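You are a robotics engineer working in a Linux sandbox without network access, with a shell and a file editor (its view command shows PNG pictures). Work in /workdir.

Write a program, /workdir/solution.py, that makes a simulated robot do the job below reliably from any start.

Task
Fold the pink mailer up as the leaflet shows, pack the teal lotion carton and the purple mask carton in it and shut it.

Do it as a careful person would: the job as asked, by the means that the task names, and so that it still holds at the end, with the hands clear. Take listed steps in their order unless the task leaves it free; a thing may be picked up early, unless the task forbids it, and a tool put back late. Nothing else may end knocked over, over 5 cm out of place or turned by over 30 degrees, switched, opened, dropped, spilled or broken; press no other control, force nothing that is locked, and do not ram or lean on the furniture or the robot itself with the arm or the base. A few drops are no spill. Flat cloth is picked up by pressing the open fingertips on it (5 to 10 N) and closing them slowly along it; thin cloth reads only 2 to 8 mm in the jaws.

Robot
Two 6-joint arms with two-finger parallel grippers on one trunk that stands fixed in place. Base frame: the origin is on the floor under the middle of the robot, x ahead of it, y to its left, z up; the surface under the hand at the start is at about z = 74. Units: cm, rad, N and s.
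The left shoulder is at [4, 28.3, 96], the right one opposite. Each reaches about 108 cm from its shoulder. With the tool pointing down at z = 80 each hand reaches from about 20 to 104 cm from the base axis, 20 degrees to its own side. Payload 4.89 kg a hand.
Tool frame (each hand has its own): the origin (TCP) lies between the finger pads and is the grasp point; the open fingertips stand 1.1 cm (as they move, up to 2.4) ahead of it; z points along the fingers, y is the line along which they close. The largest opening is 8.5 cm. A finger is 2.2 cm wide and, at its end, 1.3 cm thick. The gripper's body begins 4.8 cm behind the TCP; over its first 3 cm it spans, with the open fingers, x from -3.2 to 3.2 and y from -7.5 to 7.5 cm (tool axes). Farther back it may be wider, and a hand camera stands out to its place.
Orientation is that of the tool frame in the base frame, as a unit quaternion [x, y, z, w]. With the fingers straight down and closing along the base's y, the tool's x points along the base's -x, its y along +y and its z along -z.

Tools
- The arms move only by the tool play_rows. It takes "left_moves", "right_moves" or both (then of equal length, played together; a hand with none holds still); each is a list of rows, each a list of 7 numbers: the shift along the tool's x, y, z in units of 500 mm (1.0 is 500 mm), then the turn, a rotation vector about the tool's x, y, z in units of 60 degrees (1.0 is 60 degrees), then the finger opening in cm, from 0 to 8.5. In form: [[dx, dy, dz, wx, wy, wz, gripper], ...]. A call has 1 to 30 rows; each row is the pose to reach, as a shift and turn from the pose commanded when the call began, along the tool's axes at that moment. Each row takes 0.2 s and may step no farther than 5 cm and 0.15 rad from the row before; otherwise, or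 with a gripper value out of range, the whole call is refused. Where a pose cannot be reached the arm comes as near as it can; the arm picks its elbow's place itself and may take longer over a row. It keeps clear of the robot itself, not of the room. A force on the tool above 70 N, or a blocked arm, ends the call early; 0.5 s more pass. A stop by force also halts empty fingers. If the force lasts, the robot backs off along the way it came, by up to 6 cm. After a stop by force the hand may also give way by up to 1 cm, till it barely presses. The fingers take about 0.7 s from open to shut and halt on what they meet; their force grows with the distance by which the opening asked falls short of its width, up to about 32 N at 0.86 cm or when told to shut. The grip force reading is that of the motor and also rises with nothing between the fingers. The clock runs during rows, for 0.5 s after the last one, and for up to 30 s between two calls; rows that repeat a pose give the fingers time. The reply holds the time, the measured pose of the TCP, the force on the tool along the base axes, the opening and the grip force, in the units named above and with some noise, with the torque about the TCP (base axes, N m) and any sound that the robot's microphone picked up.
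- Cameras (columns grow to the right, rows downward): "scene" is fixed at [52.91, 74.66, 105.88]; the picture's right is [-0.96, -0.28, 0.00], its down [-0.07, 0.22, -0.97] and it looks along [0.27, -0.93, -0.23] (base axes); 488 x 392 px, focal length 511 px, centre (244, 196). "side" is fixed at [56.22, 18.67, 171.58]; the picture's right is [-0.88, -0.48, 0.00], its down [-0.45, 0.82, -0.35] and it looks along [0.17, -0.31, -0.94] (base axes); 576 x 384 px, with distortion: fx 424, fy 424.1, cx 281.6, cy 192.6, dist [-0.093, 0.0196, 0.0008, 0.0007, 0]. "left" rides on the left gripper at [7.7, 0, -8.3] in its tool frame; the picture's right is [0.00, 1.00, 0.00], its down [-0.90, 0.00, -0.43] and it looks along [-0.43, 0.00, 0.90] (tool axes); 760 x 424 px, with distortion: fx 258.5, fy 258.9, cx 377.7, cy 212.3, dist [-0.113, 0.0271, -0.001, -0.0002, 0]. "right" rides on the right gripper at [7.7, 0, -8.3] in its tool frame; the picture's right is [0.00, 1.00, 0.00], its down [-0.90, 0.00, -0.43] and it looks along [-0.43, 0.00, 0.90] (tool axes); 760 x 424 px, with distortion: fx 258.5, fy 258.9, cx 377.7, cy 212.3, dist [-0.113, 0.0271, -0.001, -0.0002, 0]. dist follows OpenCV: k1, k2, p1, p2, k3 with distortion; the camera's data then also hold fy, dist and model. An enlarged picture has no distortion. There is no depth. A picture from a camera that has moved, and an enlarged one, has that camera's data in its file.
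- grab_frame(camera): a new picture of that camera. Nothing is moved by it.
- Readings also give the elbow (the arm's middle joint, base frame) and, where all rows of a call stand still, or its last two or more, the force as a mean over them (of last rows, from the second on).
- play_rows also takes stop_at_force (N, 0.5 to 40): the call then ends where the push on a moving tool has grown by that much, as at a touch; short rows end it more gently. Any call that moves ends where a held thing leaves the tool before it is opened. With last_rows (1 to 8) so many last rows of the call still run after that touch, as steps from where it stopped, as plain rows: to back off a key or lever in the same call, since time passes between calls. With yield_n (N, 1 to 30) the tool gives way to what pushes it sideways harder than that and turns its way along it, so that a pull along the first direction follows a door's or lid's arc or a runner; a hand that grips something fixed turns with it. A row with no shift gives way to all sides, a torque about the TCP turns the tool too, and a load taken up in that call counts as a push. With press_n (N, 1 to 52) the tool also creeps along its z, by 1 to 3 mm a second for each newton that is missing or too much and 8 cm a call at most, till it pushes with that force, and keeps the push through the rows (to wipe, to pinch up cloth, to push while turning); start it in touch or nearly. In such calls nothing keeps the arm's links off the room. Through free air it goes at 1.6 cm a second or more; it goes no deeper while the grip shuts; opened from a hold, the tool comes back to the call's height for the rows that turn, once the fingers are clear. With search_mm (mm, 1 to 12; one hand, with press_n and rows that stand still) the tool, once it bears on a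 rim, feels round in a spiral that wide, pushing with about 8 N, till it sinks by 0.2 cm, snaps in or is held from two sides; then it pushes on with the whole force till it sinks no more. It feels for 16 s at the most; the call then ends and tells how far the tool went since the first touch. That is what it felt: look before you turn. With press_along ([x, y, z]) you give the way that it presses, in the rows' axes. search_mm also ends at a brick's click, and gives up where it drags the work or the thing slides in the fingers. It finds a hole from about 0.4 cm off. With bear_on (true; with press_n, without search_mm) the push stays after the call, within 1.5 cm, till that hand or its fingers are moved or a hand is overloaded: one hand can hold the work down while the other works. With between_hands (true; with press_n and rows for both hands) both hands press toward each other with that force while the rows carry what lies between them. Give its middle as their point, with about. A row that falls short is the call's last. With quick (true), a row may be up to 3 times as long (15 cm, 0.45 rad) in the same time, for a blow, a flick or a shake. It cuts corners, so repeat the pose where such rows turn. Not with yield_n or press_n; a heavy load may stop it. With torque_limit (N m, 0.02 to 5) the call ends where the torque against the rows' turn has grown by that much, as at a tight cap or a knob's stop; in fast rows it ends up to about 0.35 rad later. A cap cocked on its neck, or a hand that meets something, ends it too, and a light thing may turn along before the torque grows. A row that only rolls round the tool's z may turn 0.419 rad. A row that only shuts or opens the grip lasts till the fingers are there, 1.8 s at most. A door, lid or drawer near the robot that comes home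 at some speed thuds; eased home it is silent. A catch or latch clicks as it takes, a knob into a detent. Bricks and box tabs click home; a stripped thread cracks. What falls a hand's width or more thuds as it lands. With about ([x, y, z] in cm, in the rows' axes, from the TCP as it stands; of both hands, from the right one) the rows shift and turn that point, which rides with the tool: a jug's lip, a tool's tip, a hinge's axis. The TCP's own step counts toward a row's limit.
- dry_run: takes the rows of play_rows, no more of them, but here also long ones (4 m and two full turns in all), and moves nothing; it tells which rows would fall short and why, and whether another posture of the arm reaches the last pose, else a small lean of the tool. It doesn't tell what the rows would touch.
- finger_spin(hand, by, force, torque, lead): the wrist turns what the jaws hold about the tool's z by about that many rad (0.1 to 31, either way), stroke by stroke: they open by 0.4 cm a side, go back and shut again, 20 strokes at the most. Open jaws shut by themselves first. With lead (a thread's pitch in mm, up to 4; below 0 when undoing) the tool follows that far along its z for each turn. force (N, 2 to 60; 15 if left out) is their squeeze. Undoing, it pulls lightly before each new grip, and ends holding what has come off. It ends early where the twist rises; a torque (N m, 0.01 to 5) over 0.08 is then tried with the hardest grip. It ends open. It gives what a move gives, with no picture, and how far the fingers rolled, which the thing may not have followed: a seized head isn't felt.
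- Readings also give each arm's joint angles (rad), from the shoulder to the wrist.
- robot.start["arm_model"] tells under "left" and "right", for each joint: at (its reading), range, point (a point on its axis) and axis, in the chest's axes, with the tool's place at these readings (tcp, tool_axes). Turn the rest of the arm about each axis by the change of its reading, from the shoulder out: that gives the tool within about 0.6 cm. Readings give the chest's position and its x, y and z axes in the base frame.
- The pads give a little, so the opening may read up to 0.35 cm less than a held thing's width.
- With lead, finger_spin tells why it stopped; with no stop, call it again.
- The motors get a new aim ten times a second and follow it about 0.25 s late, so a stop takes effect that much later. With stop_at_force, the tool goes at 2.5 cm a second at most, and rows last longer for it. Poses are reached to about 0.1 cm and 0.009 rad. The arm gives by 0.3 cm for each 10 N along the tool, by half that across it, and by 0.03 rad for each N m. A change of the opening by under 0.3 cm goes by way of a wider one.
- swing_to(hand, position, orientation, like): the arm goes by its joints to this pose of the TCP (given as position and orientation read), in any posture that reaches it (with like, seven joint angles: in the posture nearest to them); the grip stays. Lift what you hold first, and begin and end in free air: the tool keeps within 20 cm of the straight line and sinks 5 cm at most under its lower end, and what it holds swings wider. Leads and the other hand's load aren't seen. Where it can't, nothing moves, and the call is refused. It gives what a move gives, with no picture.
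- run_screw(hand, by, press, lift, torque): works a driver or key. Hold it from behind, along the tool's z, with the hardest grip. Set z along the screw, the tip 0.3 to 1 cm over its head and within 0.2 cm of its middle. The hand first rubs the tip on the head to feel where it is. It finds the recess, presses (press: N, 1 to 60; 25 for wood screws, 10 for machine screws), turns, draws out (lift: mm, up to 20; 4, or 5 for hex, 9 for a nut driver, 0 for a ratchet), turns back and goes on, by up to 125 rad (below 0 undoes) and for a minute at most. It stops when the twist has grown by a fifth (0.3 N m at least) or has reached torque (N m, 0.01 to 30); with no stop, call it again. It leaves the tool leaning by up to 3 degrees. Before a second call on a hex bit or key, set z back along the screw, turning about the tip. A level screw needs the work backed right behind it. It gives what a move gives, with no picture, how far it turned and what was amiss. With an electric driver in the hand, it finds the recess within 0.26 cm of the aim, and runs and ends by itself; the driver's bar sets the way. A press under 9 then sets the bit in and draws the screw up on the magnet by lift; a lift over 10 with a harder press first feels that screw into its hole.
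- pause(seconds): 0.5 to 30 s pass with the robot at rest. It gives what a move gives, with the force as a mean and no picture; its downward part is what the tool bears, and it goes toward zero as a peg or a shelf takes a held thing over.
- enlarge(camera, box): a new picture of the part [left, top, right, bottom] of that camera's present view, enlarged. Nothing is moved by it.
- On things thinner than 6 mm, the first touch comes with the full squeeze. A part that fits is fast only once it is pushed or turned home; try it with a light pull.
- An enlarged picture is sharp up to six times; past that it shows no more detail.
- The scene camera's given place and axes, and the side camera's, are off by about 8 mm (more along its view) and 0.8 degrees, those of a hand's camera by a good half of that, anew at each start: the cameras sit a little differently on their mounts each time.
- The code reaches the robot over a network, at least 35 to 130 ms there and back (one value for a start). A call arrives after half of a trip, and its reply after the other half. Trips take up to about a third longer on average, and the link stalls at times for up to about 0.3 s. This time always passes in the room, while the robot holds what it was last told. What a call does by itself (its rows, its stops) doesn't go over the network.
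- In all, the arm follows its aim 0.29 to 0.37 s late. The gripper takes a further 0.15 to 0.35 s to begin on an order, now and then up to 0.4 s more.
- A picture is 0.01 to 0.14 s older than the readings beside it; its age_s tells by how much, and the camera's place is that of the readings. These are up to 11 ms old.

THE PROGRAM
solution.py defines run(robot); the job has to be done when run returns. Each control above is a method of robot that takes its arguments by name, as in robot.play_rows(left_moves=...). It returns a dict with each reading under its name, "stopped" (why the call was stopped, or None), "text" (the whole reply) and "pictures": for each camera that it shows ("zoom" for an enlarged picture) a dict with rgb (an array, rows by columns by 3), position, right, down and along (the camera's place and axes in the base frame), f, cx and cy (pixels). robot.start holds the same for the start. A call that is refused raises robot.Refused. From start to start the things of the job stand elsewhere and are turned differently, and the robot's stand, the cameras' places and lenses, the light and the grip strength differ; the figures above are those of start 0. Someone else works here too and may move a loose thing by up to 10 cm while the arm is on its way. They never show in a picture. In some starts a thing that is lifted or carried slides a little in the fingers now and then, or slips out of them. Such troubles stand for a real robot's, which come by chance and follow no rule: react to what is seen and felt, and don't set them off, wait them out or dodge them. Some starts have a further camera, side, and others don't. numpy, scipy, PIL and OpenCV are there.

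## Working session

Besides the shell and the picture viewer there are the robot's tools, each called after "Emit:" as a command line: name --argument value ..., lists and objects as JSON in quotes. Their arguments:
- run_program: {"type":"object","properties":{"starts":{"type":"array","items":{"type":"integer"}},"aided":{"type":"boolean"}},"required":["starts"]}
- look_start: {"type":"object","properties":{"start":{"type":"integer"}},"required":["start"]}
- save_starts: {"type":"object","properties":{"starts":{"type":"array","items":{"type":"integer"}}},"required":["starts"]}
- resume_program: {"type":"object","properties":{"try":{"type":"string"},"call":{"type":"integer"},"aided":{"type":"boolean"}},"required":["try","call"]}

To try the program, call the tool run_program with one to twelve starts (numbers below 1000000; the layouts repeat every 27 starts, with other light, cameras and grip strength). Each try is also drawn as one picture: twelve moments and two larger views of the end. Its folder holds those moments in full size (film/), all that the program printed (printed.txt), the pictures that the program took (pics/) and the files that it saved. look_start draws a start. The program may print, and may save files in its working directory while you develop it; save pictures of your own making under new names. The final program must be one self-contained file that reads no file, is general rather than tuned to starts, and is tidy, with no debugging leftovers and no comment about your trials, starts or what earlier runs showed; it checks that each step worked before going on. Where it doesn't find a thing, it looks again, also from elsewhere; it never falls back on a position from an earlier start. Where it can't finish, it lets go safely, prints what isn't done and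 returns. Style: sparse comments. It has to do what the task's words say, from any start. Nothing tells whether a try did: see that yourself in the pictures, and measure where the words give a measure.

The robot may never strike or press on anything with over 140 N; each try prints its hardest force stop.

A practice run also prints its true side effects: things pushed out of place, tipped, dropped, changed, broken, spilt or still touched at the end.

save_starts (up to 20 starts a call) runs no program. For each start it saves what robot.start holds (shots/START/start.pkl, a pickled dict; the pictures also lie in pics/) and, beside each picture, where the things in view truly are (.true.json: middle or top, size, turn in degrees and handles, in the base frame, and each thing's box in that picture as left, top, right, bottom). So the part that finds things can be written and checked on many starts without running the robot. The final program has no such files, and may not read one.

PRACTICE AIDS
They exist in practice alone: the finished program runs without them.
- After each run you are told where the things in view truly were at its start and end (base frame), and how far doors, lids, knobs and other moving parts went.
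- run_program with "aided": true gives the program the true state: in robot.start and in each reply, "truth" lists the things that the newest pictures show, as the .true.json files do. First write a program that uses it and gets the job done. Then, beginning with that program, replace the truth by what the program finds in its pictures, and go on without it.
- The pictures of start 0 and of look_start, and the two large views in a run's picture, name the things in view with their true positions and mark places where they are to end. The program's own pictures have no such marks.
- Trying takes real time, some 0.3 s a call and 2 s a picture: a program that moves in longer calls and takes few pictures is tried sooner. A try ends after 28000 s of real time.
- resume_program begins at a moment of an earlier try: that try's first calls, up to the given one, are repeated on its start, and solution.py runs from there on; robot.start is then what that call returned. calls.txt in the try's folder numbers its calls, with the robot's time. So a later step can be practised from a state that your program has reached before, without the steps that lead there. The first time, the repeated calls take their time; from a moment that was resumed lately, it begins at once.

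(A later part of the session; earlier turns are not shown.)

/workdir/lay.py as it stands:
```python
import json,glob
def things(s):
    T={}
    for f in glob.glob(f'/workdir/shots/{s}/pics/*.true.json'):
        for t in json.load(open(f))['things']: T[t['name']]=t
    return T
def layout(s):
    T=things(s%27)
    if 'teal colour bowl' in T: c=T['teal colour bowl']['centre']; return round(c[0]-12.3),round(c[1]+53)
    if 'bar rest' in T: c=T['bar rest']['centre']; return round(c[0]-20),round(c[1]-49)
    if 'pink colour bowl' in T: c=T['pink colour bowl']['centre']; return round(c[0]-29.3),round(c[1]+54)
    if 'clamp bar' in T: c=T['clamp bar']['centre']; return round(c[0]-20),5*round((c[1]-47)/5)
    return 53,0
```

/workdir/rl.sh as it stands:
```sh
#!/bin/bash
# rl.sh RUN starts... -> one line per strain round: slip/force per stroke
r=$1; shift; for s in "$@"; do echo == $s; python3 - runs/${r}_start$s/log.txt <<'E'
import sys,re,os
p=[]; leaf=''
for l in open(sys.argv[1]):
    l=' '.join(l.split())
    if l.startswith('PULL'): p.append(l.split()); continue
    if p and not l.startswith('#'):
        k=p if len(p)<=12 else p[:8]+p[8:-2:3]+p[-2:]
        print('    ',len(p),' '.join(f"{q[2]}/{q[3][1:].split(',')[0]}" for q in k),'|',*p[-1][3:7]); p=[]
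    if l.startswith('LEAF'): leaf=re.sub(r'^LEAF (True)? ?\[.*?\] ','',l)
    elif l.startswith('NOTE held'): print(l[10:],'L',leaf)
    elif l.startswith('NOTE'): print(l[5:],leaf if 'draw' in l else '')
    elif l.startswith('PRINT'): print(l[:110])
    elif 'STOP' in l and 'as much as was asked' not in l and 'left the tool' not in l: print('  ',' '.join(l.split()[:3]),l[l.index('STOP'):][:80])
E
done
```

```bash
cd /workdir && cut -c1-190 runs/061_start22/log.txt | grep -v "^   TRUE" | head -50; sed -n 1,135p dev/job.py
```

```text
=== step 0 find the things after call 0
#1 t2 tour:629 l[ 61.5  21.8 113.4] r[ 61.5 -22.1 113.2] lF[ 0. -0.  1.]g0.00 rF[-0.  0.  0.]g0.00 | [76.0, 1.1, 74.2] -69 t1 ro=-1   
#4 t6 tour:629 l[ 75.9  22.  110.3] r[ 76.  -22.  110.4] lF[ 0. -0. -0.]g0.00 rF[-0.  0.  0.]g0.00 | [76.9, 0.9, 74.3] -70 t1 ro=-1   
#7 t13 tour:629 l[ 76.   22.  110.4] r[ 76.  -22.  110.4] lF[ 0.  0. -0.]g0.00 rF[ 0. -0.  0.]g0.00 | [78.3, 0.6, 74.3] -70 t1 ro=-1   
#10 t18 tour:629 l[ 59.3  36.  116.3] r[ 59.5 -35.9 116.2] lF[-0.  0. -0.]g0.00 rF[ 0. -0.  0.]g0.00 | [79.4, 0.4, 74.3] -70 t1    
#13 t21 tour:629 l[ 63.4  13.1 117.2] r[ 63.5 -12.7 117.3] lF[ 0. -1.  0.]g0.00 rF[0. 1. 0.]g0.00 | [79.9, 0.3, 74.3] -70 t1    
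#16 t25 tour:629 l[ 71.9  34.  113.3] r[ 72.1 -34.  113.3] lF[0. 0. 0.]g0.00 rF[ 0. -0. -0.]g0.00 | [80.7, 0.2, 74.2] -70 t1    
  LEAF True [0.92] [99.84 -1.95] -99.1  [-6.5  6.6]
  SEE teal True q[0.0, 0.51] [72.53 31.12] 124.9 TRUE [72.1, 31.4, 74.9] 124.0
  SEE purple True q[0.0, 0.6] [85.15 -27.03] 92.3 TRUE [84.4, -27.1, 74.9] 88.0
  SURVEY [0.0, 0.6] [80.58 0.19] -69.6  edge 53.82 centre 0.0 [-0.28  0.23 -0.56 -0.01  0.   -0.02] [-0.26 -0.28  0.11 -0.   -0.    0.01]
=== step 1 fold the back wall up after call 18
#19 dry choose_grasp:779 right_moves every row is in reach
#20 t38 pick:791 r[ 85.2 -27.   85.7] lF[0. 1. 0.]g0.00 rF[ 0. -0.  0.]g6.43 | [83.1, 0.0, 74.2] -71 t1 L=1 ro=-1 teal[72.1, 31.4, 74.9]124t0 purp[84.5, -27.3, 74.9]87t0  
#21 t40 pick:791 r[ 85.2 -27.   85.7] lF[-0.  0.  0.]g0.00 rF[-0.  0.  0.]g6.43 | [83.3, -0.1, 74.3] -71 t1 L=1 ro=-1 teal[72.1, 31.4, 74.9]124t0 purp[84.5, -27.3, 74.9]87t0  
  SEE purple True q[0.82] [84.67 -27.23] 87.4 TRUE [84.5, -27.3, 74.9] 87.0
#23 t41 pick:798 r[ 84.8 -27.3  79.6] lF[-1.  0.  0.]g0.00 rF[-1.  0. -1.]g6.43 | [83.4, -0.3, 74.3] -70 t1 L=1 teal[72.1, 31.4, 74.9]124t0 purp[84.5, -27.5, 74.9]86t0  
#24 t43 pick:799 r[ 84.8 -27.2  76.7] lF[ 1. -0.  0.]g0.00 rF[-1.  0. -0.]g6.43 | [83.6, -0.7, 74.2] -70 t1 L=1 teal[72.1, 31.4, 74.9]124t0 purp[84.6, -27.7, 74.9]85t0  
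#25 t45 pick:800 r[ 84.8 -27.2  76.7] lF[-0.  0.  0.]g0.00 rF[-0. -0.  0.]g3.42 | [83.8, -1.2, 74.3] -69 t1  teal[72.1, 31.4, 74.9]124t0 purp[84.7, -27.7, 74.9]85t0  
#26 t46 pick:804 r[ 84.7 -27.3  80.2] lF[0. 0. 0.]g0.00 rF[ 0. -0.  0.]g3.42 | [84.0, -1.7, 74.2] -68 t1 L=1 teal[72.1, 31.4, 74.9]124t0 purp[84.6, -27.8, 78.4]86t0  
#27 dry <genexpr>:831 right_moves every row is in reach
#28 t50 park:833 r[ 77.8 -27.9  78.2] lF[ 1. -0. -1.]g0.00 rF[-0.  0. -0.]g3.42 | [84.4, -2.8, 74.3] -67 t1  teal[72.1, 31.4, 74.9]124t0 purp[78.3, -27.9, 76.4]178t0  
#29 t52 park:834 r[ 77.8 -27.9  76.7] lF[-0. -1.  0.]g0.00 rF[ 1. -0.  2.]g3.40 | [84.6, -3.2, 74.3] -66 t1  teal[72.1, 31.4, 74.9]124t0 purp[78.3, -27.9, 74.9]178t0  
#30 t53 park:836 r[ 77.8 -27.9  76.6] lF[-0. -0. -0.]g0.00 rF[-0. -0.  0.]g5.40 | [84.8, -3.7, 74.2] -66 t1  teal[72.1, 31.4, 74.9]124t0 purp[78.3, -27.9, 74.9]178t0  
#31 t55 park:837 r[ 78.  -28.2  90.8] lF[ 0.  0. -0.]g0.00 rF[-0. -0. -0.]g5.40 | [85.0, -4.2, 74.2] -65 t1  teal[72.1, 31.4, 74.9]124t0 purp[78.3, -27.9, 74.9]178t0  
#32 t59 stand_by:733 l[53.  25.9 98.3] r[ 52.9 -25.9  98.1] lF[0. 0. 0.]g0.00 rF[-0.  0.  0.]g0.00 | [85.7, -5.3, 74.2] -63 t1    
  SEE True n2 q[0.19, 0.93] 0.4s [86.27 -5.45] -62.1  
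  LEAF True [1.02] [105.32 -4.94] -88.8  [-6.5  7.3]
  SEE purple True q[0.89] [78.73 -27.85] -2.2 TRUE [78.3, -27.9, 74.9] 178.0
  NOTE draw front 26.4
#35 t63 slide:1181 l[79.9  6.1 87.7] r[ 81.  -15.4  87.9] lF[ 1. -0.  0.]g0.00 rF[ 1.  0. -0.]g0.00 | [86.4, -6.4, 74.2] -61 t1    
#36 t65 slide:1184 l[79.9  5.9 79.4] r[ 81.1 -15.4  79.6] lF[-0.  0. -0.]g0.00 rF[ 0. -0. -0.]g0.00 | [86.5, -6.6, 74.2] -61 t1    
#37 t66 slide:1185 l[79.9  5.9 77.4] r[ 81.  -15.3  77.6] lF[ 0. -0.  0.]g0.00 rF[-0. -0.  0.]g0.00 | [86.5, -6.7, 74.2] -61 t1    
#38 t68 slide:1187 l[80.   6.  76.8] r[ 81.  -15.5  76.8] lF[-2. -0. 14.]g0.00 rF[-5. -1. 11.]g0.00 | [86.5, -6.7, 74.1] -61 t0 B=4   
#39 t75 slide:1188 l[59.4  6.  76.8] r[ 60.2 -15.4  76.7] lF[ 7.  0. 15.]g0.00 rF[ 6.  0. 10.]g0.00 | [71.2, -6.3, 74.2] -58 t1 lfe=1   
#40 t76 slide:1188 l[58.   6.  76.8] r[ 58.8 -15.4  76.7] lF[ 6.  0. 15.]g0.00 rF[4. 1. 8.]g0.00 | [70.2, -6.3, 74.2] -58 t1 lfe=1   
#41 t78 slide:1190 l[57.5  5.9 86.9] r[ 58.5 -15.4  87.1] lF[-0.  0. -1.]g0.00 rF[-0.  0.  0.]g0.00 | [70.6, -6.2, 74.2] -58 t1 lfe=1   
#42 t80 stand_by:733 l[53.1 26.1 98.1] r[ 53.3 -25.8  98.1] lF[-1.  0.  0.]g0.00 rF[-1. -0.  0.]g0.00 | [71.7, -6.1, 74.2] -58 t1 lfe=1   
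  SEE True n2 q[0.08, 0.86] 0.4s [72.33 -6.16] -57.7  
  LEAF True [1.0] [92.03 -3.93] -86.3  [-6.2  6.3]
  NOTE draw front 12.8
#45 t85 slide:1181 l[84.3  8.7 88. ] r[ 81.3 -22.4  87.9] lF[ 1. -0. -0.]g0.00 rF[1. 0. 0.]g0.00 | [73.6, -6.0, 74.2] -58 t1 L=1 T=-2   
#46 t86 slide:1184 l[84.5  8.6 79.5] r[ 81.5 -22.5  79.6] lF[ 0.  0. -0.]g0.00 rF[-0. -0.  0.]g0.00 | [74.3, -6.0, 74.2] -59 t1 L=1 T=-2   
#47 t88 slide:1185 l[84.6  8.5 77.6] r[ 81.5 -22.5  77.6] lF[1. 1. 1.]g0.00 rF[ 0. -1. -0.]g0.00 | [75.0, -5.9, 74.2] -59 t1 L=1 T=-2   
#48 t90 slide:1187 l[84.5  8.6 77. ] r[ 81.5 -22.6  76.8] lF[-2.  2.  7.]g0.00 rF[ 0. -1.  6.]g0.00 | [75.5, -5.9, 74.2] -59 t1 L=1 T=-2 lbe=2 ro=-2 ri=1   
#49 t95 slide:1188 l[66.6  8.5 76.7] r[ 63.6 -22.6  76.7] lF[ 6.  0. 11.]g0.00 rF[4. 0. 8.]g0.00 | [62.5, -6.5, 74.2] -57 t1 L=1 rfe=-3   
#50 t97 slide:1190 l[66.5  8.5 87.1] r[ 63.3 -22.6  87.3] lF[ 0. -1.  0.]g0.00 rF[0. 0. 0.]g0.00 | [63.0, -6.4, 74.2] -57 t1 L=1 rfe=-1   
#51 t100 stand_by:733 l[52.9 26.  98.1] r[ 53.  -26.   98.1] lF[-0.  1. -0.]g0.00 rF[-0. -0.  0.]g0.00 | [64.4, -6.3, 74.2] -58 t1 rfe=-1 lfe=1   
  SEE True n2 q[0.09, 0.77] 0.4s [65.13 -6.31] -57.5  
  LEAF True [1.0] [84.89 -3.61] -85.9  [-5.8  6.2]


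SURVEY = [((22, 62, 37), (-90, 10, 0)), ((22, 76, 34), (0, 0, 90)), ((22, 76, 34), (0, 0, -90))]
SECOND_SURVEY = [((36, 60, 40), (-90, 15, 0)), ((13, 64, 41), (-90, 15, 0)), ((34, 72, 37), (0, 0, 90))]
PRESS_POINTS = [(18.5, 0), (-18.5, 0), (12, 0), (-12, 0), (0, -8.5), (6, -8.5), (-6, -8.5), (0, 23.5),
                (5, 18.5), (-5, 18.5), (0, 13), (6, 8), (-6, 8), (6, 0), (-6, 0)]
MIDDLE = (0, 4.5, 0)
HANDLES = {'front': 6, 'left inner': 2.5, 'right inner': 2.5}
BOARD_POSES = [(0, 0, 1), (0, 23, 2.6), (22, 0, 1.4), (40, 0, 1.6)]
FREE = {'x': 9, 'y': 9, 'yaw': 20}
ROLLED = {'outer': 90, 'top': 84, 'inner': 96, 'front ear': 90, 'back ear': 90}
LIDS = [{'lid': a, 'flap': b} for a, b in ((90, 88), (0, 45), (30, 50), (58, 65), (0, 0), (25, 0), (55, 0))]


def flap_crease(lid):
    return vec(5.3 - 9.96 * sin(lid), 6.22 + 9.96 * cos(lid))


def on_wall(frame, out, up, tilt, grip=SHUT):
    """Pose with the jaws astride a wall that stands at this tilt on the frame's x axis."""
    return (*tip(frame.at(0, -out, up), frame.tool(-90, 90 - tilt, 90))[:2], grip)


def on_board(leaflet, along, height, lean, twist=0., grip=SHUT):
    """Pose with the fingertips against the leaflet's board."""
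    board, slope = place_of(leaflet), LEAFLET.slope
    normal = board.dir(0, -sin(slope), cos(slope))
    point = board.at(along, height * cos(slope), .4 + height * sin(slope))
    return against(point, normal, rotv(normal * np.radians(-twist)) @ board.tool(-90, lean), grip)


def within_reach(side, p):
    return np.hypot(p[0] - 4, p[1] + 28.3 * side) < 91


def on_side(side, angles):
    return {f'{HAND[side]} {part}': angle for part, angle in angles.items()}


def looseness(state):
    """How far each entry of the mailer's state may be from what is expected."""
    spread = dict(FREE)
    for wall in ('front', 'back'):
        if state.get(wall):
            spread[wall] = 8
            spread.update({f'{h} {wall} ear': 12 for h in HANDS if not state.get(h + ' outer')})
    if state.get('back'):
        spread.update({part: 12 if abs(state.get(part, 0)) > 20 else 2 for part in ('lid', 'flap', 'left wing', 'right wing')})
    spread.update({h + ' outer': 4 for h in HANDS if state.get(h + ' outer')})
    spread.update({h + ' inner': 10 for h in HANDS if state.get(h + ' inner') and not state.get(h + ' outer')})
    return spread


def near(a, b, distance, angle):
    return np.linalg.norm((a.origin - b.origin)[:2]) < distance and abs(wrap(a.yaw - b.yaw)) < angle


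class Job:
    def __init__(self, robot):
        self.robot, self.arms = robot, Arms(robot)
        self.cameras = {h: Camera() for h in HANDS}
        self.top, self.cartons, self.strength = 74., {}, 56
        self.spot = self.mailer = self.leaflet = self.taken = self.grasp = None

    # Looking

    def look(self, *hands):
        return [View(self.robot.grab_frame(camera=h)['pictures'][h], self.cameras[h]) for h in hands or HANDS]

    def tour(self, stops):
        views, floor = [], Place([0, 0, self.top])
        for point, lean in stops:
            self.arms.both(*([tip(floor.on(side).at(*point), floor.on(side).tool(*lean))] for side in HAND), step=4.5, settle=2)
            views += self.look()
        return views

    def survey(self):
        """Find the blank, calibrate both hand cameras on its outline, then find the rest."""
        anywhere = {'x': 78, 'y': 0, 'z': self.top, 'yaw': 0}
        for stops in (SURVEY, SECOND_SURVEY, SURVEY):
            views = self.tour(stops)
            for camera in self.cameras.values():
                camera.mount = np.zeros(6)
            guess = search(MAILER, views, anywhere, np.arange(52, 102, 2.5), np.arange(-40, 41, 2.5), np.arange(0, 360, 10))
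            self.mailer, quality = fit(MAILER, views, guess, FREE, calibrate=True)
            self.edge = table_edge(views, self.top)
            if quality > .65 and self.edge:
                break
        else:
            raise Trouble('the flat mailer or the table edge is not found')
        self.see_leaflet(views)
        self.home = self.leaflet and dict(self.leaflet)
        known = Plan.cover(MAILER, self.mailer)
        for carton in (TEAL, PURPLE):
            self.cartons[carton] = anywhere
            self.find_carton(carton, views)
            known |= Plan.cover(carton, self.cartons[carton])
        self.clutter = Plan.clutter(views, self.top, known) & (Plan.x > self.edge + 1)
        blocked = Plan.y[self.clutter & (Plan.x < self.edge + 28) & (Plan.distance(known) > 4)]
        right, left = blocked[blocked < -15].max(initial=-75), blocked[blocked > 15].min(initial=75)
        centre = np.clip(0, right + 41, left - 41) if left - right > 82 else (left + right) / 2
        self.spot = Place([self.edge + 7.6, centre, self.top], -90)
        self.reversed = Place([max(self.edge + 12.5, 72.5), centre, self.top], 90)

    def see_leaflet(self, views):
        guess = self.leaflet or {'x': self.edge + 43, 'y': 0, 'z': self.top, 'yaw': -90}
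        xs, ys = (np.arange(-r, r + 1, 1.5) for r in ((12, 12) if self.leaflet else (19.5, 42)))
        guess = search(LEAFLET, views, guess, guess['x'] + xs, guess['y'] + ys, guess['yaw'] + np.arange(-45, 46, 5))
        found, quality = fit(LEAFLET, views, guess, FREE)
        if quality > .5:
            self.leaflet = found
        return quality > .5

    def see_carton(self, carton, views, radius):
        state = self.cartons[carton]
        for wide in (False, True):
            if wide:
                xs, ys = (np.arange(max(state[k] - radius, a), min(state[k] + radius, b), 1.5) for k, a, b in (('x', 50, 112), ('y', -62, 62)))
                state = search(carton, views, state, xs, ys, np.arange(0, 180, 15))
            found, quality = fit(carton, views, state, FREE, reaches=(9, 6, 4, 3, 3))
            if quality > .45 and agreement(carton, views, found) > 9:
                self.cartons[carton] = found
                return True
        return False

    def find_carton(self, carton, views):
        if not (self.see_carton(carton, views, 70) or any(self.see_carton(carton, self.tour(s), 70) for s in (SECOND_SURVEY, SURVEY))):
            raise Trouble(f'the {carton.name} is not found')

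    def see_mailer(self, views, options=({},), radius=14, good=.55):
        """Fit each set of crease angles and keep the one that the pictures bear out, the first if in doubt."""
        for wide in (False, True):
            fits = []
            for option in options:
                guess = {**self.mailer, **option}
```

View /workdir/runs/061_start22/film.png

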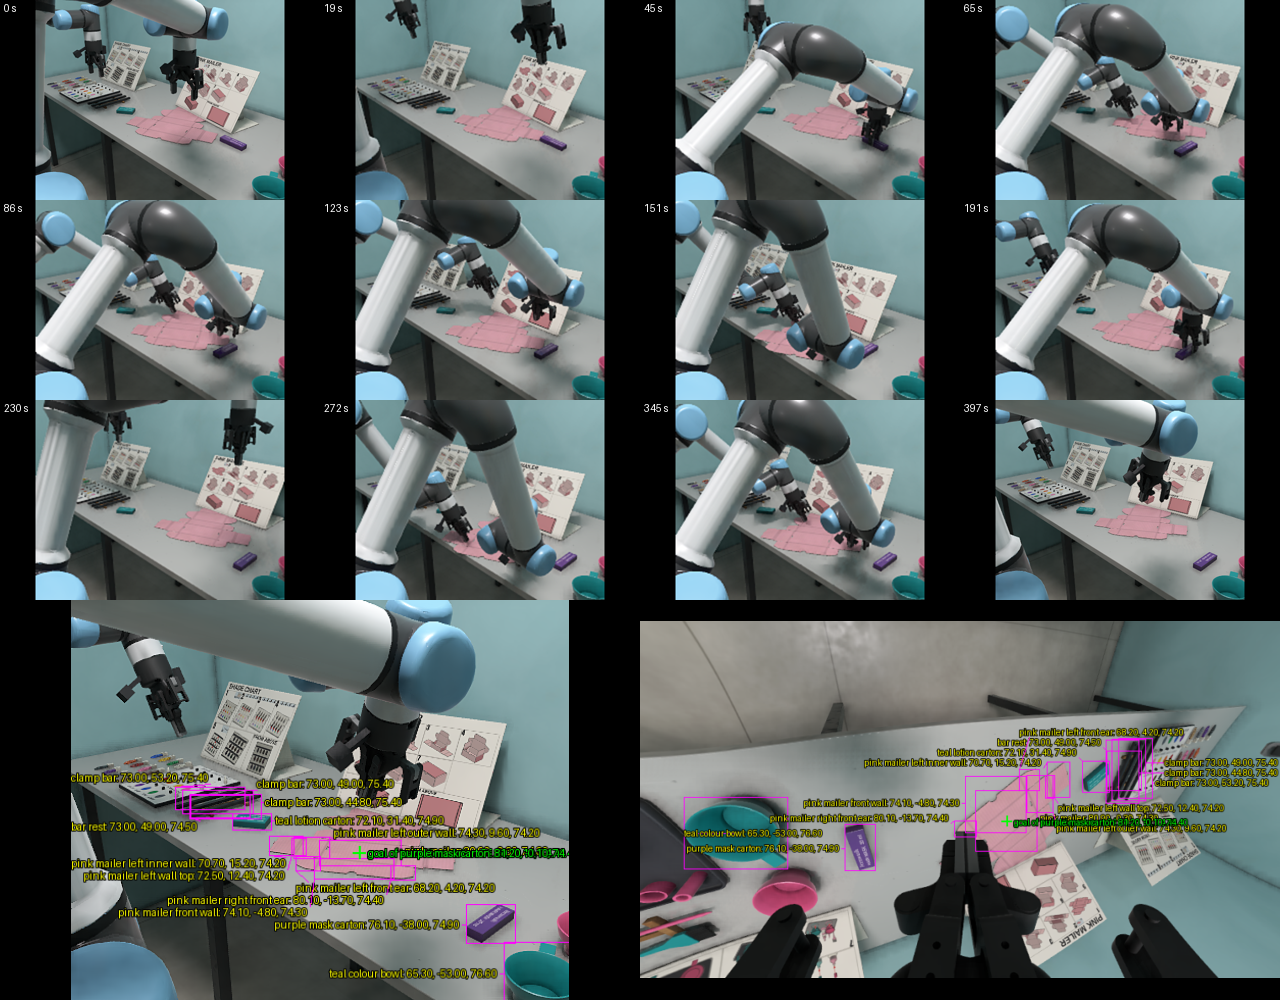

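```bash
cd /workdir && cut -c1-170 runs/061_start22/log.txt | grep -v "^   TRUE" | sed -n 51,100p; sed -n 135,215p dev/job.py
```

```text
  NOTE draw front 5.7
#54 t104 slide:1181 l[84.4  6.8 87.8] r[ 74.4 -22.6  88.1] lF[ 1. -0. -0.]g0.00 rF[ 0. -0.  0.]g0.00 | [66.4, -6.1, 74.2] -58 t1 L=1 T=-2 rfe=-1   
#55 t106 slide:1184 l[84.4  6.8 79.4] r[ 74.4 -22.7  79.5] lF[ 0. -1.  0.]g0.00 rF[ 0. -0. -0.]g0.00 | [67.4, -6.0, 74.3] -58 t1 L=1 T=-2 rfe=-1 ro=-1   
#56 t107 slide:1185 l[84.5  6.8 77.5] r[ 74.5 -22.7  77.6] lF[-1. -0. -1.]g0.00 rF[ 0.  2. -0.]g0.00 | [68.5, -5.9, 74.2] -59 t1 L=1 T=-2 rfe=-1 ro=-1   
#57 t109 slide:1187 l[84.2  6.8 77.1] r[ 74.5 -22.8  76.8] lF[-5.  3. 15.]g0.00 rF[-1. -2.  9.]g0.00 | [69.4, -5.8, 74.3] -59 t1 L=1 T=-2 rfe=-1 lbe=2 ro=-2 ri=1   
#58 t113 slide:1188 l[73.3  6.8 76.9] r[ 63.4 -22.6  76.7] lF[ 3. -0.  9.]g0.00 rF[ 5. -0. 11.]g0.00 | [66.0, -5.7, 74.3] -61 t1 L=1 T=-2 rfe=-2 lbe=2 ro=-1   
#59 t115 slide:1190 l[73.1  6.9 87.2] r[ 63.2 -22.6  87.2] lF[-0.  0. -1.]g0.00 rF[ 0. -0.  0.]g0.00 | [67.2, -5.7, 74.3] -61 t1 L=1 T=-2 rfe=-1 lbe=1 ro=-1   
#60 t118 stand_by:733 l[53.1 25.8 98.3] r[ 53.  -26.   98.2] lF[-1.  1. -0.]g0.00 rF[-0.  0. -0.]g0.00 | [69.0, -5.6, 74.3] -61 t1 rfe=-1 lfe=1 ro=-1   
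  SEE True n2 q[0.1, 0.81] 0.3s [69.74 -5.64] -61.3  
  LEAF True [1.0] [90.10 -4.04] -89.1  [-5.6  5.8]
  NOTE draw front 10.1
#63 t122 slide:1181 l[82.9  8.4 87.6] r[ 77.9 -22.7  87.9] lF[ 1. -0. -0.]g0.00 rF[ 1. -0.  0.]g0.00 | [71.3, -5.5, 74.3] -62 t1 L=1 T=-2 rfe=-1 ro=-1   
#64 t124 slide:1184 l[82.9  8.4 79.2] r[ 78.  -22.7  79.4] lF[ 0. -0. -0.]g0.00 rF[ 1. -0. -1.]g0.00 | [72.2, -5.5, 74.3] -62 t1 L=1 T=-2 rfe=-1 ro=-1   
#65 t126 slide:1185 l[82.9  8.4 77.4] r[ 78.  -22.7  77.4] lF[ 1.  0. -0.]g0.00 rF[-0. -0.  0.]g0.00 | [73.0, -5.5, 74.3] -62 t1 L=1 T=-2 rfe=-1 ro=-1   
#66 t127 slide:1187 l[82.9  8.5 76.9] r[ 78.  -22.7  76.8] lF[-8.  3. 20.]g0.00 rF[-1. -1. 12.]g0.00 | [73.5, -5.6, 74.3] -63 t1 L=1 T=-2 rfe=-1 lbe=2 ro=-3 ri=1   
#67 t133 slide:1188 l[66.1  8.4 76.7] r[ 61.2 -22.6  76.7] lF[ 5.  2. 12.]g0.00 rF[ 4. -2. 13.]g0.00 | [61.2, -6.3, 74.3] -60 t1 L=1 rfe=-3 ro=-1   
#68 t135 slide:1190 l[66.   8.4 87. ] r[ 60.8 -22.7  87.2] lF[-1.  0. -0.]g0.00 rF[-0.  0. -0.]g0.00 | [62.0, -6.3, 74.3] -60 t1 L=1 rfe=-1 ro=-1   
#69 t138 stand_by:733 l[53.3 26.2 98. ] r[ 53.  -26.   98.3] lF[-1.  1.  0.]g0.00 rF[-0.  0.  0.]g0.00 | [63.7, -6.1, 74.3] -60 t1 rfe=-1 ro=-1   
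  SEE True n2 q[0.09, 0.79] 0.4s [64.53 -6.19] -60.0  
  LEAF True [1.01] [85.14 -3.77] -86.9  [-5.3  5.6]
  NOTE draw front 5.1
#72 t142 slide:1181 l[84.   6.2 88. ] r[ 73.3 -22.7  87.9] lF[ 0. -0. -0.]g0.00 rF[ 1. -0. -0.]g0.00 | [66.5, -6.0, 74.3] -60 t1 L=1 T=-2 rfe=-1 ro=-1   
#73 t144 slide:1184 l[84.1  6.1 79.6] r[ 73.4 -22.6  79.4] lF[-0. -1. -0.]g0.00 rF[ 1. -0.  0.]g0.00 | [67.3, -5.9, 74.3] -61 t1 L=1 T=-2 rfe=-1 ro=-1   
#74 t145 slide:1185 l[84.2  6.1 77.7] r[ 73.4 -22.6  77.5] lF[-1.  0.  0.]g0.00 rF[-0.  1. -0.]g0.00 | [68.1, -5.9, 74.3] -61 t1 L=1 T=-2 rfe=-1   
#75 t147 slide:1187 l[84.1  6.2 77.2] r[ 73.3 -22.8  76.8] lF[-8.  4. 22.]g0.00 rF[1. 0. 8.]g0.00 | [68.6, -5.9, 74.3] -61 t1 L=1 T=-2 rfe=-1 lbe=1 ro=-3 ri=1   
#76 t151 slide:1188 l[71.7  6.2 76.8] r[ 60.9 -22.8  76.7] lF[3. 0. 9.]g0.00 rF[ 8.  0. 12.]g0.00 | [64.6, -6.1, 74.3] -64 t1 L=2 T=-2 rfe=-1 lbe=1 ro=-1   
#77 t153 slide:1190 l[71.6  6.2 87.3] r[ 60.7 -22.8  87.1] lF[0. 0. 0.]g0.00 rF[-0.  0. -0.]g0.00 | [65.4, -6.1, 74.3] -64 t1 L=1 rfe=-1 lbe=1 ro=-1   
#78 t156 stand_by:733 l[52.9 25.8 98.2] r[ 53.1 -25.8  98.1] lF[-1.  0.  0.]g0.00 rF[-0.  0.  0.]g0.00 | [66.9, -6.1, 74.3] -64 t1 rfe=-1 lbe=1 ro=-1   
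  SEE True n2 q[0.1, 0.82] 0.4s [67.59 -6.12] -64.0  
  LEAF True [0.98] [88.51 -4.99] -90.8  [-5.2  5.4]
  NOTE draw front 7.9
#81 t160 slide:1181 l[81.2  7.2 88. ] r[ 75.  -23.7  87.8] lF[ 1. -0.  0.]g0.00 rF[ 1.  0. -0.]g0.00 | [69.1, -6.1, 74.3] -64 t1 L=1 T=-2 rfe=-1 lbe=1   
#82 t162 slide:1184 l[81.2  7.4 79.4] r[ 75.  -23.6  79.3] lF[ 0.  0. -0.]g0.00 rF[ 0. -0.  0.]g0.00 | [69.9, -6.0, 74.3] -65 t1 L=1 T=-2 rfe=-1 lbe=1 ro=-1   
#83 t163 slide:1185 l[81.3  7.3 77.6] r[ 75.1 -23.8  77.5] lF[ 0.  0. -1.]g0.00 rF[ 0. -0.  0.]g0.00 | [70.7, -6.0, 74.3] -65 t1 L=1 T=-2 rfe=-1 lbe=1 ro=-1   
#84 t165 slide:1187 l[81.3  7.3 77. ] r[ 75.1 -23.6  76.8] lF[-10.   5.  19.]g0.00 rF[ 2. -2. 11.]g0.00 | [71.2, -6.0, 74.3] -65 t1 L=2 T=-2 rfe=-1 lbe=2 ro=-3 ri=1   
#85 t171 slide:1188 l[65.   7.2 76.7] r[ 58.7 -23.6  76.7] lF[4. 3. 8.]g0.00 rF[ 4. -1. 12.]g0.00 | [59.5, -7.1, 74.3] -62 t1 L=1 rfe=-3   
#86 t173 slide:1190 l[64.7  7.2 87.2] r[ 58.4 -23.5  87.1] lF[-0. -0.  1.]g0.00 rF[ 0.  1. -0.]g0.00 | [60.4, -6.9, 74.3] -62 t1 L=1 rfe=-1 ro=-1   
#87 t175 stand_by:733 l[53.1 25.9 98. ] r[ 53.  -26.1  98. ] lF[-1.  0. -0.]g0.00 rF[-0. -0.  0.]g0.00 | [62.5, -6.6, 74.3] -63 t1 rfe=-1 ro=-1   
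  SEE True n2 q[0.09, 0.76] 0.4s [63.27 -6.57] -63.3  
  LEAF True [0.97] [84.30 -4.85] -89.8  [-4.8  5.3]
PRINT free the blank from the leaflet: the blank does not slide
#90 t178 retreat:750 l[ 52.   28.8 104.4] lF[ 0.  0. -1.]g0.00 rF[-0. -0.  0.]g0.00 | [64.4, -6.2, 74.3] -64 t1 rfe=-1 ro=-1   
#91 t180 retreat:750 r[ 52.2 -28.9 104.3] lF[0. 0. 0.]g0.00 rF[ 1. -0. -1.]g0.00 | [65.8, -6.1, 74.3] -65 t1 ro=-1   
#92 t181 stand_by:733 l[53.1 26.1 98.2] r[ 53.2 -26.   98.2] lF[ 0. -0. -0.]g0.00 rF[ 0.  1. -0.]g0.00 | [67.0, -5.9, 74.2] -65 t1 lfe=1 ro=-1   
  SEE True n2 q[0.84] 0.1s [67.65 -5.94] -65.1  
  LEAF True [0.96] [89.07 -4.87] -91.4  [-4.5  5. ]
#95 dry choose_grasp:779 right_moves every row is in reach
#96 t186 pick:791 r[ 78.7 -27.8  85.6] lF[ 0.  0. -0.]g0.00 rF[ 1.  0. -1.]g6.43 | [70.4, -5.5, 74.3] -67 t1 L=2 ro=-1 teal[72.1, 31.4, 74.9]124t0 purp[77.0, -29.4, 74.9]
  SEE purple True q[0.67] [78.65 -29.31] 1.6 TRUE [77.0, -29.4, 74.9] -178.0
#98 t187 pick:798 r[ 78.6 -29.3  79.7] lF[ 1.  0. -0.]g0.00 rF[ 0. -0.  0.]g6.43 | [71.6, -5.4, 74.2] -68 t1 L=2 ro=-1 teal[72.1, 31.4, 74.9]124t0 purp[77.0, -29.4, 74.9]
                guess = {**self.mailer, **option}
                if wide:
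                    steps = np.arange(-radius, radius + 1, 2.)
                    guess = search(MAILER, views, guess, guess['x'] + steps, guess['y'] + steps, guess['yaw'] + np.arange(-48, 49, 6))
                state, quality = fit(MAILER, views, guess, looseness(guess))
                fits.append((agreement(MAILER, views, state) + 4 * (not fits), quality, state))
            _, quality, state = max(fits, key=lambda f: f[0])
            if quality > good:
                self.mailer = state
                return True
        return False

    def locate(self, *options):
        """Stand by and find the mailer; from elsewhere if that fails."""
        self.stand_by()
        self.views = self.look()
        if not self.see_mailer(self.views, options or ({},)):
            self.views = self.tour(SECOND_SURVEY)
            self.stand_by()
            if not self.see_mailer(self.views, options or ({},), 24):
                raise Trouble('the mailer is not found in the shape expected')
        return place_of(self.mailer)

    def confirm(self, *hands):
        """The mailer's place once it is held; it must not have been moved since the last look."""
        before = place_of(self.mailer)
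        if not self.see_mailer(self.look(*hands)):
            return before
        if not near(before, place_of(self.mailer), 1.6, 6):
            raise Trouble('the mailer has moved')
        return place_of(self.mailer)

    def glance(self, side, *options):
        """Look with one hand while the other holds on."""
        self.stand_by(side)
        if not self.see_mailer(self.look(HAND[side]), options):
            raise Trouble('the mailer is not seen')

    # Common moves

    def stand_by(self, *sides):
        frames = [self.spot.on(side) for side in sides or HAND]
        self.arms.rest({HAND[f.side]: [tip(f.at(25, -8, 22), f.tool(-20, 25))] for f in frames})

    def retreat(self):
        """Put back what was taken, let go and back both hands out along their fingers, then up."""
        arms = self.arms
        if self.taken and arms.opening(self.taken[0]) > 2.5:
            hand, pose = self.taken
            rise = max(self.top + 11 - arms.aim[hand][0][2], 0)
            arms.move({hand: [shifted(arms.aim[hand], rise * UP), shifted(pose, 10 * UP), shifted(pose, 1.5 * UP)]}, step=2)
            arms.touch(hand, pose)
        self.taken = None
        for hand in sorted(HANDS, key=lambda h: -arms.aim[h][0][2]):
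            p, R = arms.pose(hand)
            arms.aim[hand] = p, R, arms.aim[hand][2]
            if .1 < arms.opening(hand) < 6:
                arms.move({hand: [(p, R, max(arms.opening(hand) + 1, 2.5))]}, settle=2)
            out = backed(arms.aim[hand], 7)
            arms.move({hand: [out, shifted(out, UP * np.clip(self.top + 26 - out[0][2], 0, 16))]}, step=2)

    def persist(self, what, step, done, tries=3):
        for _ in range(tries):
            try:
                step()
            except Trouble as trouble:
                print(f'{what}: {trouble}')
                self.retreat()
            if done():
                return
        raise Defeat(f'could not {what}')

    # Cartons

    def grasps(self, carton, state, leans):
        for lean in leans:
            for yaw in sorted((wrap(state['yaw']), wrap(state['yaw'] + 180)), key=abs):
                for side in sorted(HAND, key=lambda s: s * state['y']):
                    if abs(yaw) < 125:
                        yield HAND[side], yaw, lean
```

```bash
cd /workdir && cat t23.py; ./rl.sh 065 13 17 | cut -c1-250; grep -E "LEAF|NOTE" runs/057_start13/log.txt | cut -c1-150 | head -30
```

```text
__name__='x'; exec(open('clr.py').read())
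from lay import things,layout
import pickle; L=pickle.load(open('leaflets.pkl','rb'))
from PIL import Image,ImageDraw
W=Image.new('RGB',(1500,1000),'white'); D=ImageDraw.Draw(W); k=9
for n,s in enumerate((13,17,18,0,4,6,14,22,23)):
    m=things(s)['pink mailer']; st=dict(x=m['centre'][0],y=m['centre'][1],z=74,yaw=m['yaw']); B=place_of(dict(L[s],z=74)); P=place_of(st)
    ox,oy=250+500*(n%3),100+333*(n//3); f=lambda x,y:(ox+k*x,oy-k*y)
    for name,(par,pt,ax,out) in PANELS.items():
        pts=[B.local(P.at(x,y,0))[:2] for x,y in out]
        if max(p[1] for p in pts)>-20: D.polygon([f(x,max(y,-25)) for x,y in pts],outline='red')
    D.line([f(-21,10),f(-21,0),f(21,0),f(21,10)],fill='blue'); D.line([f(-12.6,10),f(-12.6,0)],fill='green'); D.line([f(12.6,10),f(12.6,0)],fill='green')
    D.text((ox,oy-90),str(s),fill='black')
W.save('m.png')
== 13
draw front 20.5 [97.28 9.89] -89.9 [16.9 5.1]
draw front 3.1 [80.38 5.13] -102.6 [16.9 5.2]
draw front -0.7 [76.59 5.48] -101.9 [16.9 5.2]
left t 83 [56. 4.] [-2. -0.2] skew 34 [-6.2 25.1] str 56 L [79.56 4.65] -103.8 [17. 5.3]
     3 -10:0.2/23 -14:0.3/38 -23:0.5/40 | P40,-43,-0,8 g2.43 M1.7 A0
left t 99 [55. 5.] [-2. -0.1] skew 33 [-5.9 24.8] str 40 L [79.20 4.07] -107.3 [16.9 5.8]
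     3 -10:-0.2/29 -13:-0.2/39 -22:0.9/29 | P29,-30,0,7 g2.46 M1.2 A-0
left t 133 [54. 5.] [-1.4 -0.1] skew 30 [-6. 24.9] str 32 L [79.67 5.16] -108.8 [16.8 5.9]
     7 -9:-0.1/27 -18:0.1/35 -9:0.8/25 -6:0.9/29 -15:1.0/34 -6:1.5/26 -15:1.5/37 | P37,-37,-0,6 g0.69 M1.6 A0
left t 281 [54. 6.] [ 1.7 -0.1] skew 19 [-5.7 25.1] str 32 L [85.06 5.32] -122.6 [17.4 6.1]
regrip 
== 17
draw front 14.2 [95.24 -0.48] -102.3 [-14.6 7.7]
draw front -0.8 [82.34 2.88] -88.4 [-14.4 7.7]
right t 102 [61. 10.] [ 1.6 -0.1] skew -21 [ 3.6 24.2] str 56 L [84.20 3.72] -88.3 [-14.4 7.7]
     8 6:0.0/25 6:0.2/40 15:0.0/47 6:0.4/43 3:0.5/52 12:0.3/58 3:0.3/55 12:0.3/57 | P57,-62,-2,16 g0.68 M-2.5 A-1
right t 128 [60. 10.] [1.5 0.1] skew -21 [ 3.7 24.3] str 56 L [84.07 3.68] -87.5 [-14.3 7.6]
     8 5:0.0/25 5:0.2/39 14:0.2/47 5:0.7/42 2:0.8/52 11:1.0/54 2:1.2/54 11:1.3/57 | P57,-58,-1,19 g0.69 M-2.4 A-2
right t 278 [59. 10.] [1.4 0.1] skew -19 [ 4.2 25.2] str 56 L [84.21 3.43] -85.7 [-13.9 6.6]
  LEAF True [0.86] [97.28 9.89] -90.0  [16.1  5.1]
  NOTE draw front 23.0 323
  LEAF True [0.9] [84.94 5.60] -101.8  [16.1  5.4]
  NOTE draw front 11.0 313
  LEAF True [0.89] [73.59 5.01] -105.5  [16.2  5.3]
  NOTE draw front -0.2 309
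  NOTE pinch front [53.68  8.46 74.12] 219 left catch 16.2 5.3
  NOTE seat [ 1.71 -1.81  7.83] [55.75  8.46 76.71] 53.4,-140 F80
  NOTE stop 16.2 16.2 [ 70.21 -11.95  78.46] [-0.63  0.77  0.  ]
  NOTE touched -0.4
  NOTE wanted 31.200000000000003
  NOTE released 52.0,-141 F58
  NOTE ironed [-0.68  1.91 14.91] 51.7,-141 
  LEAF True [0.88] [73.73 3.38] -104.4  [16.   4.5]
  NOTE after 51.6,-141 
```

```bash
cd /workdir && python3 t23.py; grep -E "PULL|NOTE|ANCH" runs/057_start13/log.txt | cut -c1-150 | sed -n 7,45p
```

```text
  NOTE touched -0.4
  NOTE wanted 31.200000000000003
  NOTE released 52.0,-141 F58
  NOTE ironed [-0.68  1.91 14.91] 51.7,-141 
  NOTE after 51.6,-141 
```

View /workdir/m.png

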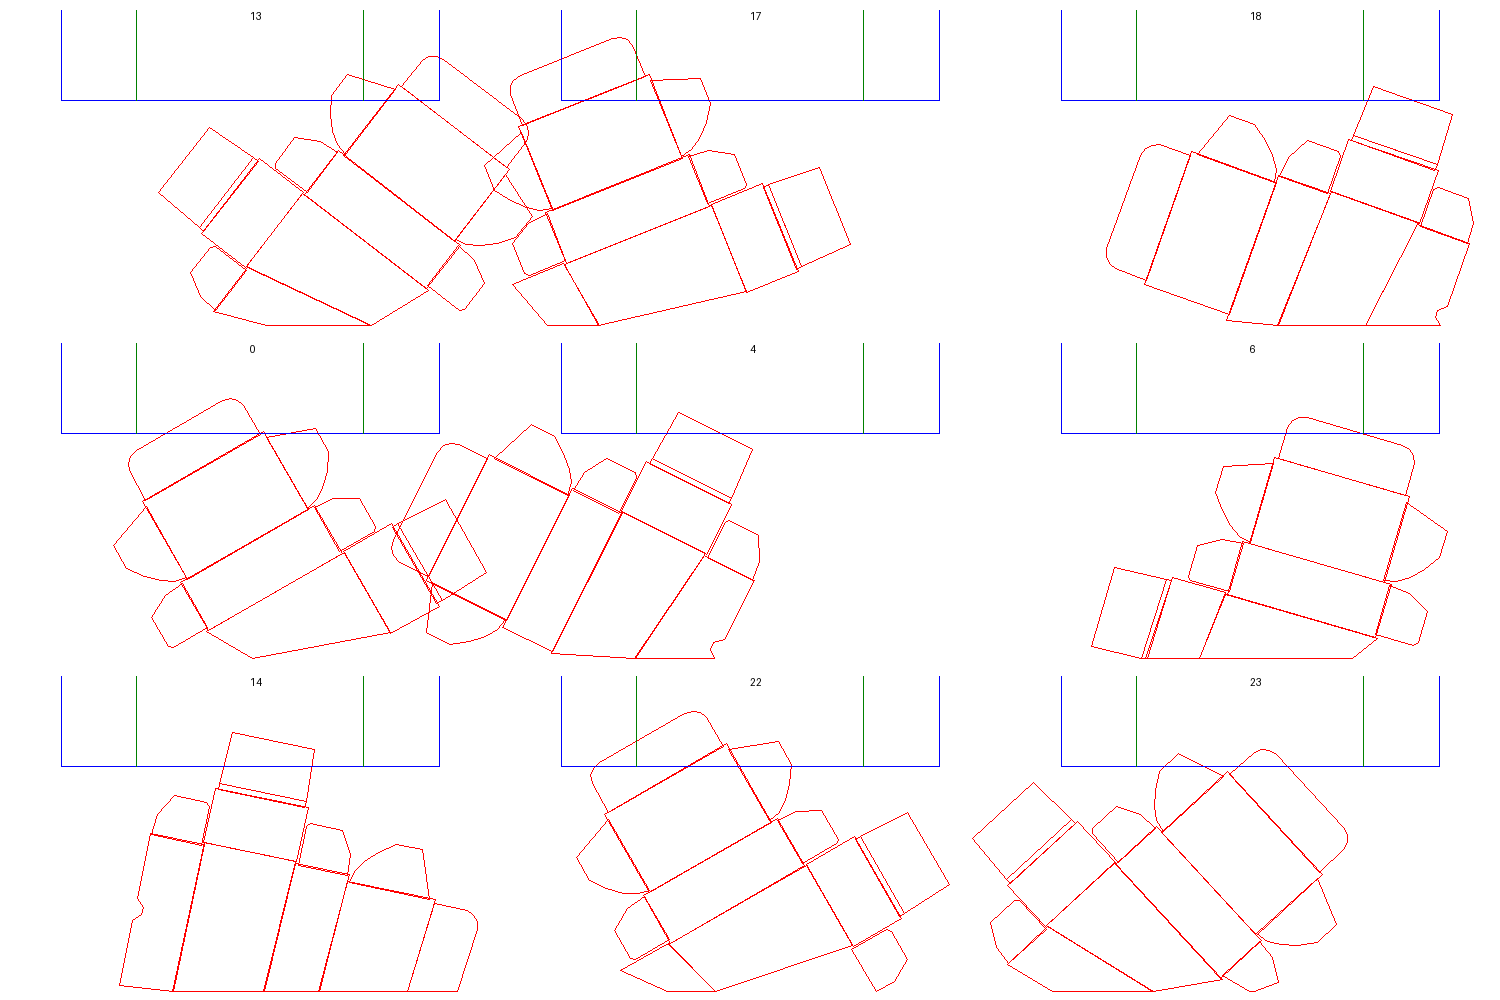

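```bash
cd /workdir && awk '/NOTE touched/{p=1} p' runs/057_start13/log.txt | cut -c1-175 | head -44; grep -n "def \|press_n" dev/x9.py
```

```text
  NOTE touched -0.4
  NOTE wanted 31.200000000000003
#40 t85 _pull:1575 l[55.5  8.7 77.2] lF[ 8. -9.  1.]g0.33 rF[-6.  6.  4.]g0.01 | [52.8, 0.2, 74.3] -140 t1 F=96 B=2 L=-1 T=1 lfe=1   
#41 t88 _pull:1577  lF[ 12. -14.   1.]g0.34 rF[-10.  11.   6.]g0.01 | [52.7, 0.3, 74.3] -140 t1 F=96 B=2 L=-1 T=1   
#42 t90 _pull:1575 l[54.9  9.4 77.3] lF[ 16. -19.   0.]g0.48 rF[-15.  15.   7.]g0.01 | [52.4, 0.8, 74.4] -139 t1 F=93 B=1 T=1   
#43 t93 _pull:1577  lF[ 19. -23.   0.]g0.51 rF[-17.  18.   8.]g0.01 | [52.3, 0.8, 74.4] -139 t1 F=92 B=1 T=1   
#44 t95 _pull:1575 l[54.8  9.6 77.4] lF[ 19. -23.   0.]g0.57 rF[-18.  19.   8.]g0.01 | [52.3, 0.9, 74.4] -139 t1 F=91 B=1 T=1   
#45 t98 _pull:1577  lF[ 19. -23.   0.]g0.57 rF[-18.  19.   8.]g0.01 | [52.3, 0.9, 74.4] -139 t1 F=91 B=1 T=1   
#46 t100 _pull:1575 l[54.7  9.7 77.4] lF[ 19. -23.   0.]g0.58 rF[-19.  19.   9.]g0.01 | [52.3, 1.0, 74.4] -139 t1 F=91 B=1 T=1 lfe=-1   
#47 t104 _pull:1577  lF[ 19. -23.   0.]g0.58 rF[-19.  19.   9.]g0.01 | [52.3, 1.0, 74.4] -139 t1 F=91 B=1 T=1 lfe=-1   
#48 t106 _pull:1575 l[54.7  9.8 77.4] lF[ 19. -23.   0.]g0.58 rF[-19.  20.   9.]g0.01 | [52.2, 1.1, 74.4] -139 t1 F=91 B=1 T=1 lfe=-1   
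#49 t115 _pull:1577  lF[ 19. -23.   0.]g0.62 rF[-19.  19.  10.]g0.01 | [52.2, 1.1, 74.4] -139 t1 F=90 B=1 T=1 lfe=-2   
#50 t117 _pull:1575 l[54.6 10.  77.4] lF[ 20. -23.   0.]g0.65 rF[-20.  19.  10.]g0.01 | [52.2, 1.2, 74.4] -139 t1 F=90 B=1 T=1   
#51 t134 _pull:1577  lF[ 19. -23.   0.]g0.39 rF[-20.  20.  11.]g0.01 | [52.0, 1.3, 74.6] -138 t2 F=93 B=2 T=1 lfe=1   
#52 t136 _pull:1575 l[54.3 10.  77.4] lF[ 20. -24.   0.]g0.47 rF[-20.  20.  11.]g0.01 | [52.0, 1.3, 74.6] -138 t2 F=92 B=2 T=1 lfe=1   
#53 t167 _pull:1577  lF[ 19. -23.   0.]g0.35 rF[-20.  21.  12.]g0.01 | [51.7, 1.5, 74.5] -137 t2 F=94 B=2 T=1 lfe=3   
#54 t169 _pull:1575 l[54.1 10.4 77.4] lF[ 20. -23.   0.]g0.35 rF[-21.  21.  12.]g0.01 | [51.7, 1.5, 74.6] -137 t2 F=93 B=2 T=1 lfe=3   
#55 t199 _pull:1577  lF[ 19. -23.   1.]g0.39 rF[-21.  21.  13.]g0.01 | [51.4, 1.7, 74.5] -136 t2 F=94 B=2 T=1 lfe=4   
#56 t202 _pull:1575 l[53.8 10.8 77.3] lF[ 20. -23.   0.]g0.39 rF[-21.  20.  13.]g0.01 | [51.4, 1.7, 74.5] -136 t2 F=94 B=2 T=1 lfe=4   
#57 t232 _pull:1577  lF[ 19. -23.   0.]g0.39 rF[-22.  20.  13.]g0.01 | [51.0, 2.0, 74.6] -135 t2 F=94 B=2 T=1 lfe=5   
#58 t234 _pull:1575 l[53.4 11.3 77.3] lF[ 20. -23.   0.]g0.33 rF[-22.  18.  13.]g0.01 | [51.0, 2.0, 74.6] -135 t2 F=94 B=2 T=1 lfe=5   
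#59 t250 _pull:1577  lF[ 19. -22.   1.]g0.35 rF[-22.  18.  14.]g0.01 | [50.7, 2.3, 74.6] -134 t2 F=94 B=2 T=1 lfe=6   
#60 t252 _pull:1575 l[53.  11.8 77.3] lF[ 20. -23.   0.]g0.38 rF[-21.  17.  14.]g0.01 | [50.7, 2.3, 74.6] -134 t2 F=94 B=2 T=1 lfe=6   
#61 t260 _pull:1577  lF[ 20. -22.   1.]g0.36 rF[-21.  17.  13.]g0.01 | [50.5, 2.5, 74.5] -133 t1 F=95 B=2 T=1 lfe=7   
#62 t262 _pull:1575 l[52.8 12.1 77.2] lF[ 20. -22.   1.]g0.36 rF[-21.  16.  13.]g0.01 | [50.5, 2.6, 74.5] -133 t1 F=95 B=2 T=1 lfe=7   
#63 t278 _pull:1577  lF[ 5. -5.  0.]g0.39 rF[-5.  4.  3.]g0.01 | [48.5, 4.6, 74.2] -135 t0 F=99 B=2 L=-2 T=1 lfe=7   
#64 t280 _pull:1575 l[48.6 16.9 76.8] lF[ 1. -0.  1.]g0.28 rF[-0. -0.  0.]g0.01 | [45.0, 7.9, 74.2] -141 t0 F=99 B=2 L=-2 T=1   
#65 t282 _pull:1575 l[46.5 19.7 76.8] lF[ 0. -1.  1.]g0.31 rF[-0. -0.  0.]g0.01 | [42.6, 10.7, 74.0] -142 t1 F=99 lfe=-2   
  TIP t5 0.90 A12,18 g0.34 M0.1 B15,6 [52.7,-140 F96] | t10 1.70 A25,30 g0.51 M0.2 B25,8 [52.3,-139 F92] | t14 1.82 A30,30 g0.57 M0.2 B26,8 [52.3,-139 F91] | t21 1.91 A30,30 g
#67 t286 _pull:1588 l[55.6  8.3 76.9] r[ 75.6 -19.4  78.3] lF[ 1.  1. -0.]g0.31 rF[ 1. -0. -1.]g0.01 | [52.3, -0.9, 74.1] -139 t0 F=100 lfe=2   
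#68 t288 _pull:1589 r[ 66.1 -31.2  87.2] lF[0. 0. 0.]g0.31 rF[-0.  0.  1.]g0.01 | [51.9, -0.7, 74.1] -141 t0 F=100   
#69 t292 _pull:1591 l[55.4  8.6 84.5] lF[-0.  0.  0.]g5.08 rF[ 0.  0. -1.]g0.01 | [52.0, -0.8, 74.1] -141 t0 F=58   
  NOTE released 52.0,-141 F58
#70 t294 _pull:1594 l[57.8  5.6 78.5] lF[-1.  1.  1.]g5.43 rF[ 0.  1. -0.]g0.01 | [52.0, -0.8, 74.1] -141 t0 F=57   
#71 t299 _pull:1595 l[55.4  8.6 75.6] lF[-1.  1. 14.]g7.79 rF[ 1. -0. -0.]g0.01 | [51.7, -0.4, 74.1] -141 t0    
#72 t305 _pull:1596  lF[-1.  2. 15.]g7.93 rF[-0.  0. -0.]g0.01 | [51.7, -0.5, 74.1] -141 t0    
  NOTE ironed [-0.68  1.91 14.91] 51.7,-141 
#73 t306 _pull:1598 l[55.4  8.5 76.6] lF[-1. -0. -0.]g8.53 rF[-1.  0. -0.]g0.01 | [51.7, -0.5, 74.1] -141 t1 F=14   STOP stopped in row 3 (left hand): the held thing left the 
#74 t308 _pull:1598 l[55.7  8.3 86.8] lF[ 0.  1. -0.]g7.57 rF[0. 0. 1.]g0.01 | [51.7, -0.5, 74.1] -141 t1 F=16   
#75 t313 stand_by:709 l[52.3 27.9 98.2] r[ 52.4 -23.8  98.1] lF[-0.  0.  0.]g0.00 rF[-0. -0.  0.]g0.01 | [51.6, -0.6, 74.1] -141 t1    
  SEE True n2 q[0.71] 0.1s [51.66 -0.57] -140.8  
   TRUE [51.6, -0.6, 74.1] -141 t1 F=99 lw=-1
  LEAF True [0.88] [73.73 3.38] -104.4  [16.   4.5]
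  NOTE after 51.6,-141 
3:def _look(self):
6:def _tr(self):
9:def handle(self):
16:def _pull(self):
31:    def hold(frame, out, z, tilt, grip=SHUT):
66:        why = arms.move({hand: [arms.aim[hand]]}, settle=7, press_n=min(wanted, 20 + 12 * len(out)), press_along=direction, bear_on=True)
84:    def iron(lean, grip): return against(frame.at(0, 4 - grip / 2 * cos(lean), -.6), UP, frame.tool(90, lean, 90), grip)
93:def _fb(self):
```

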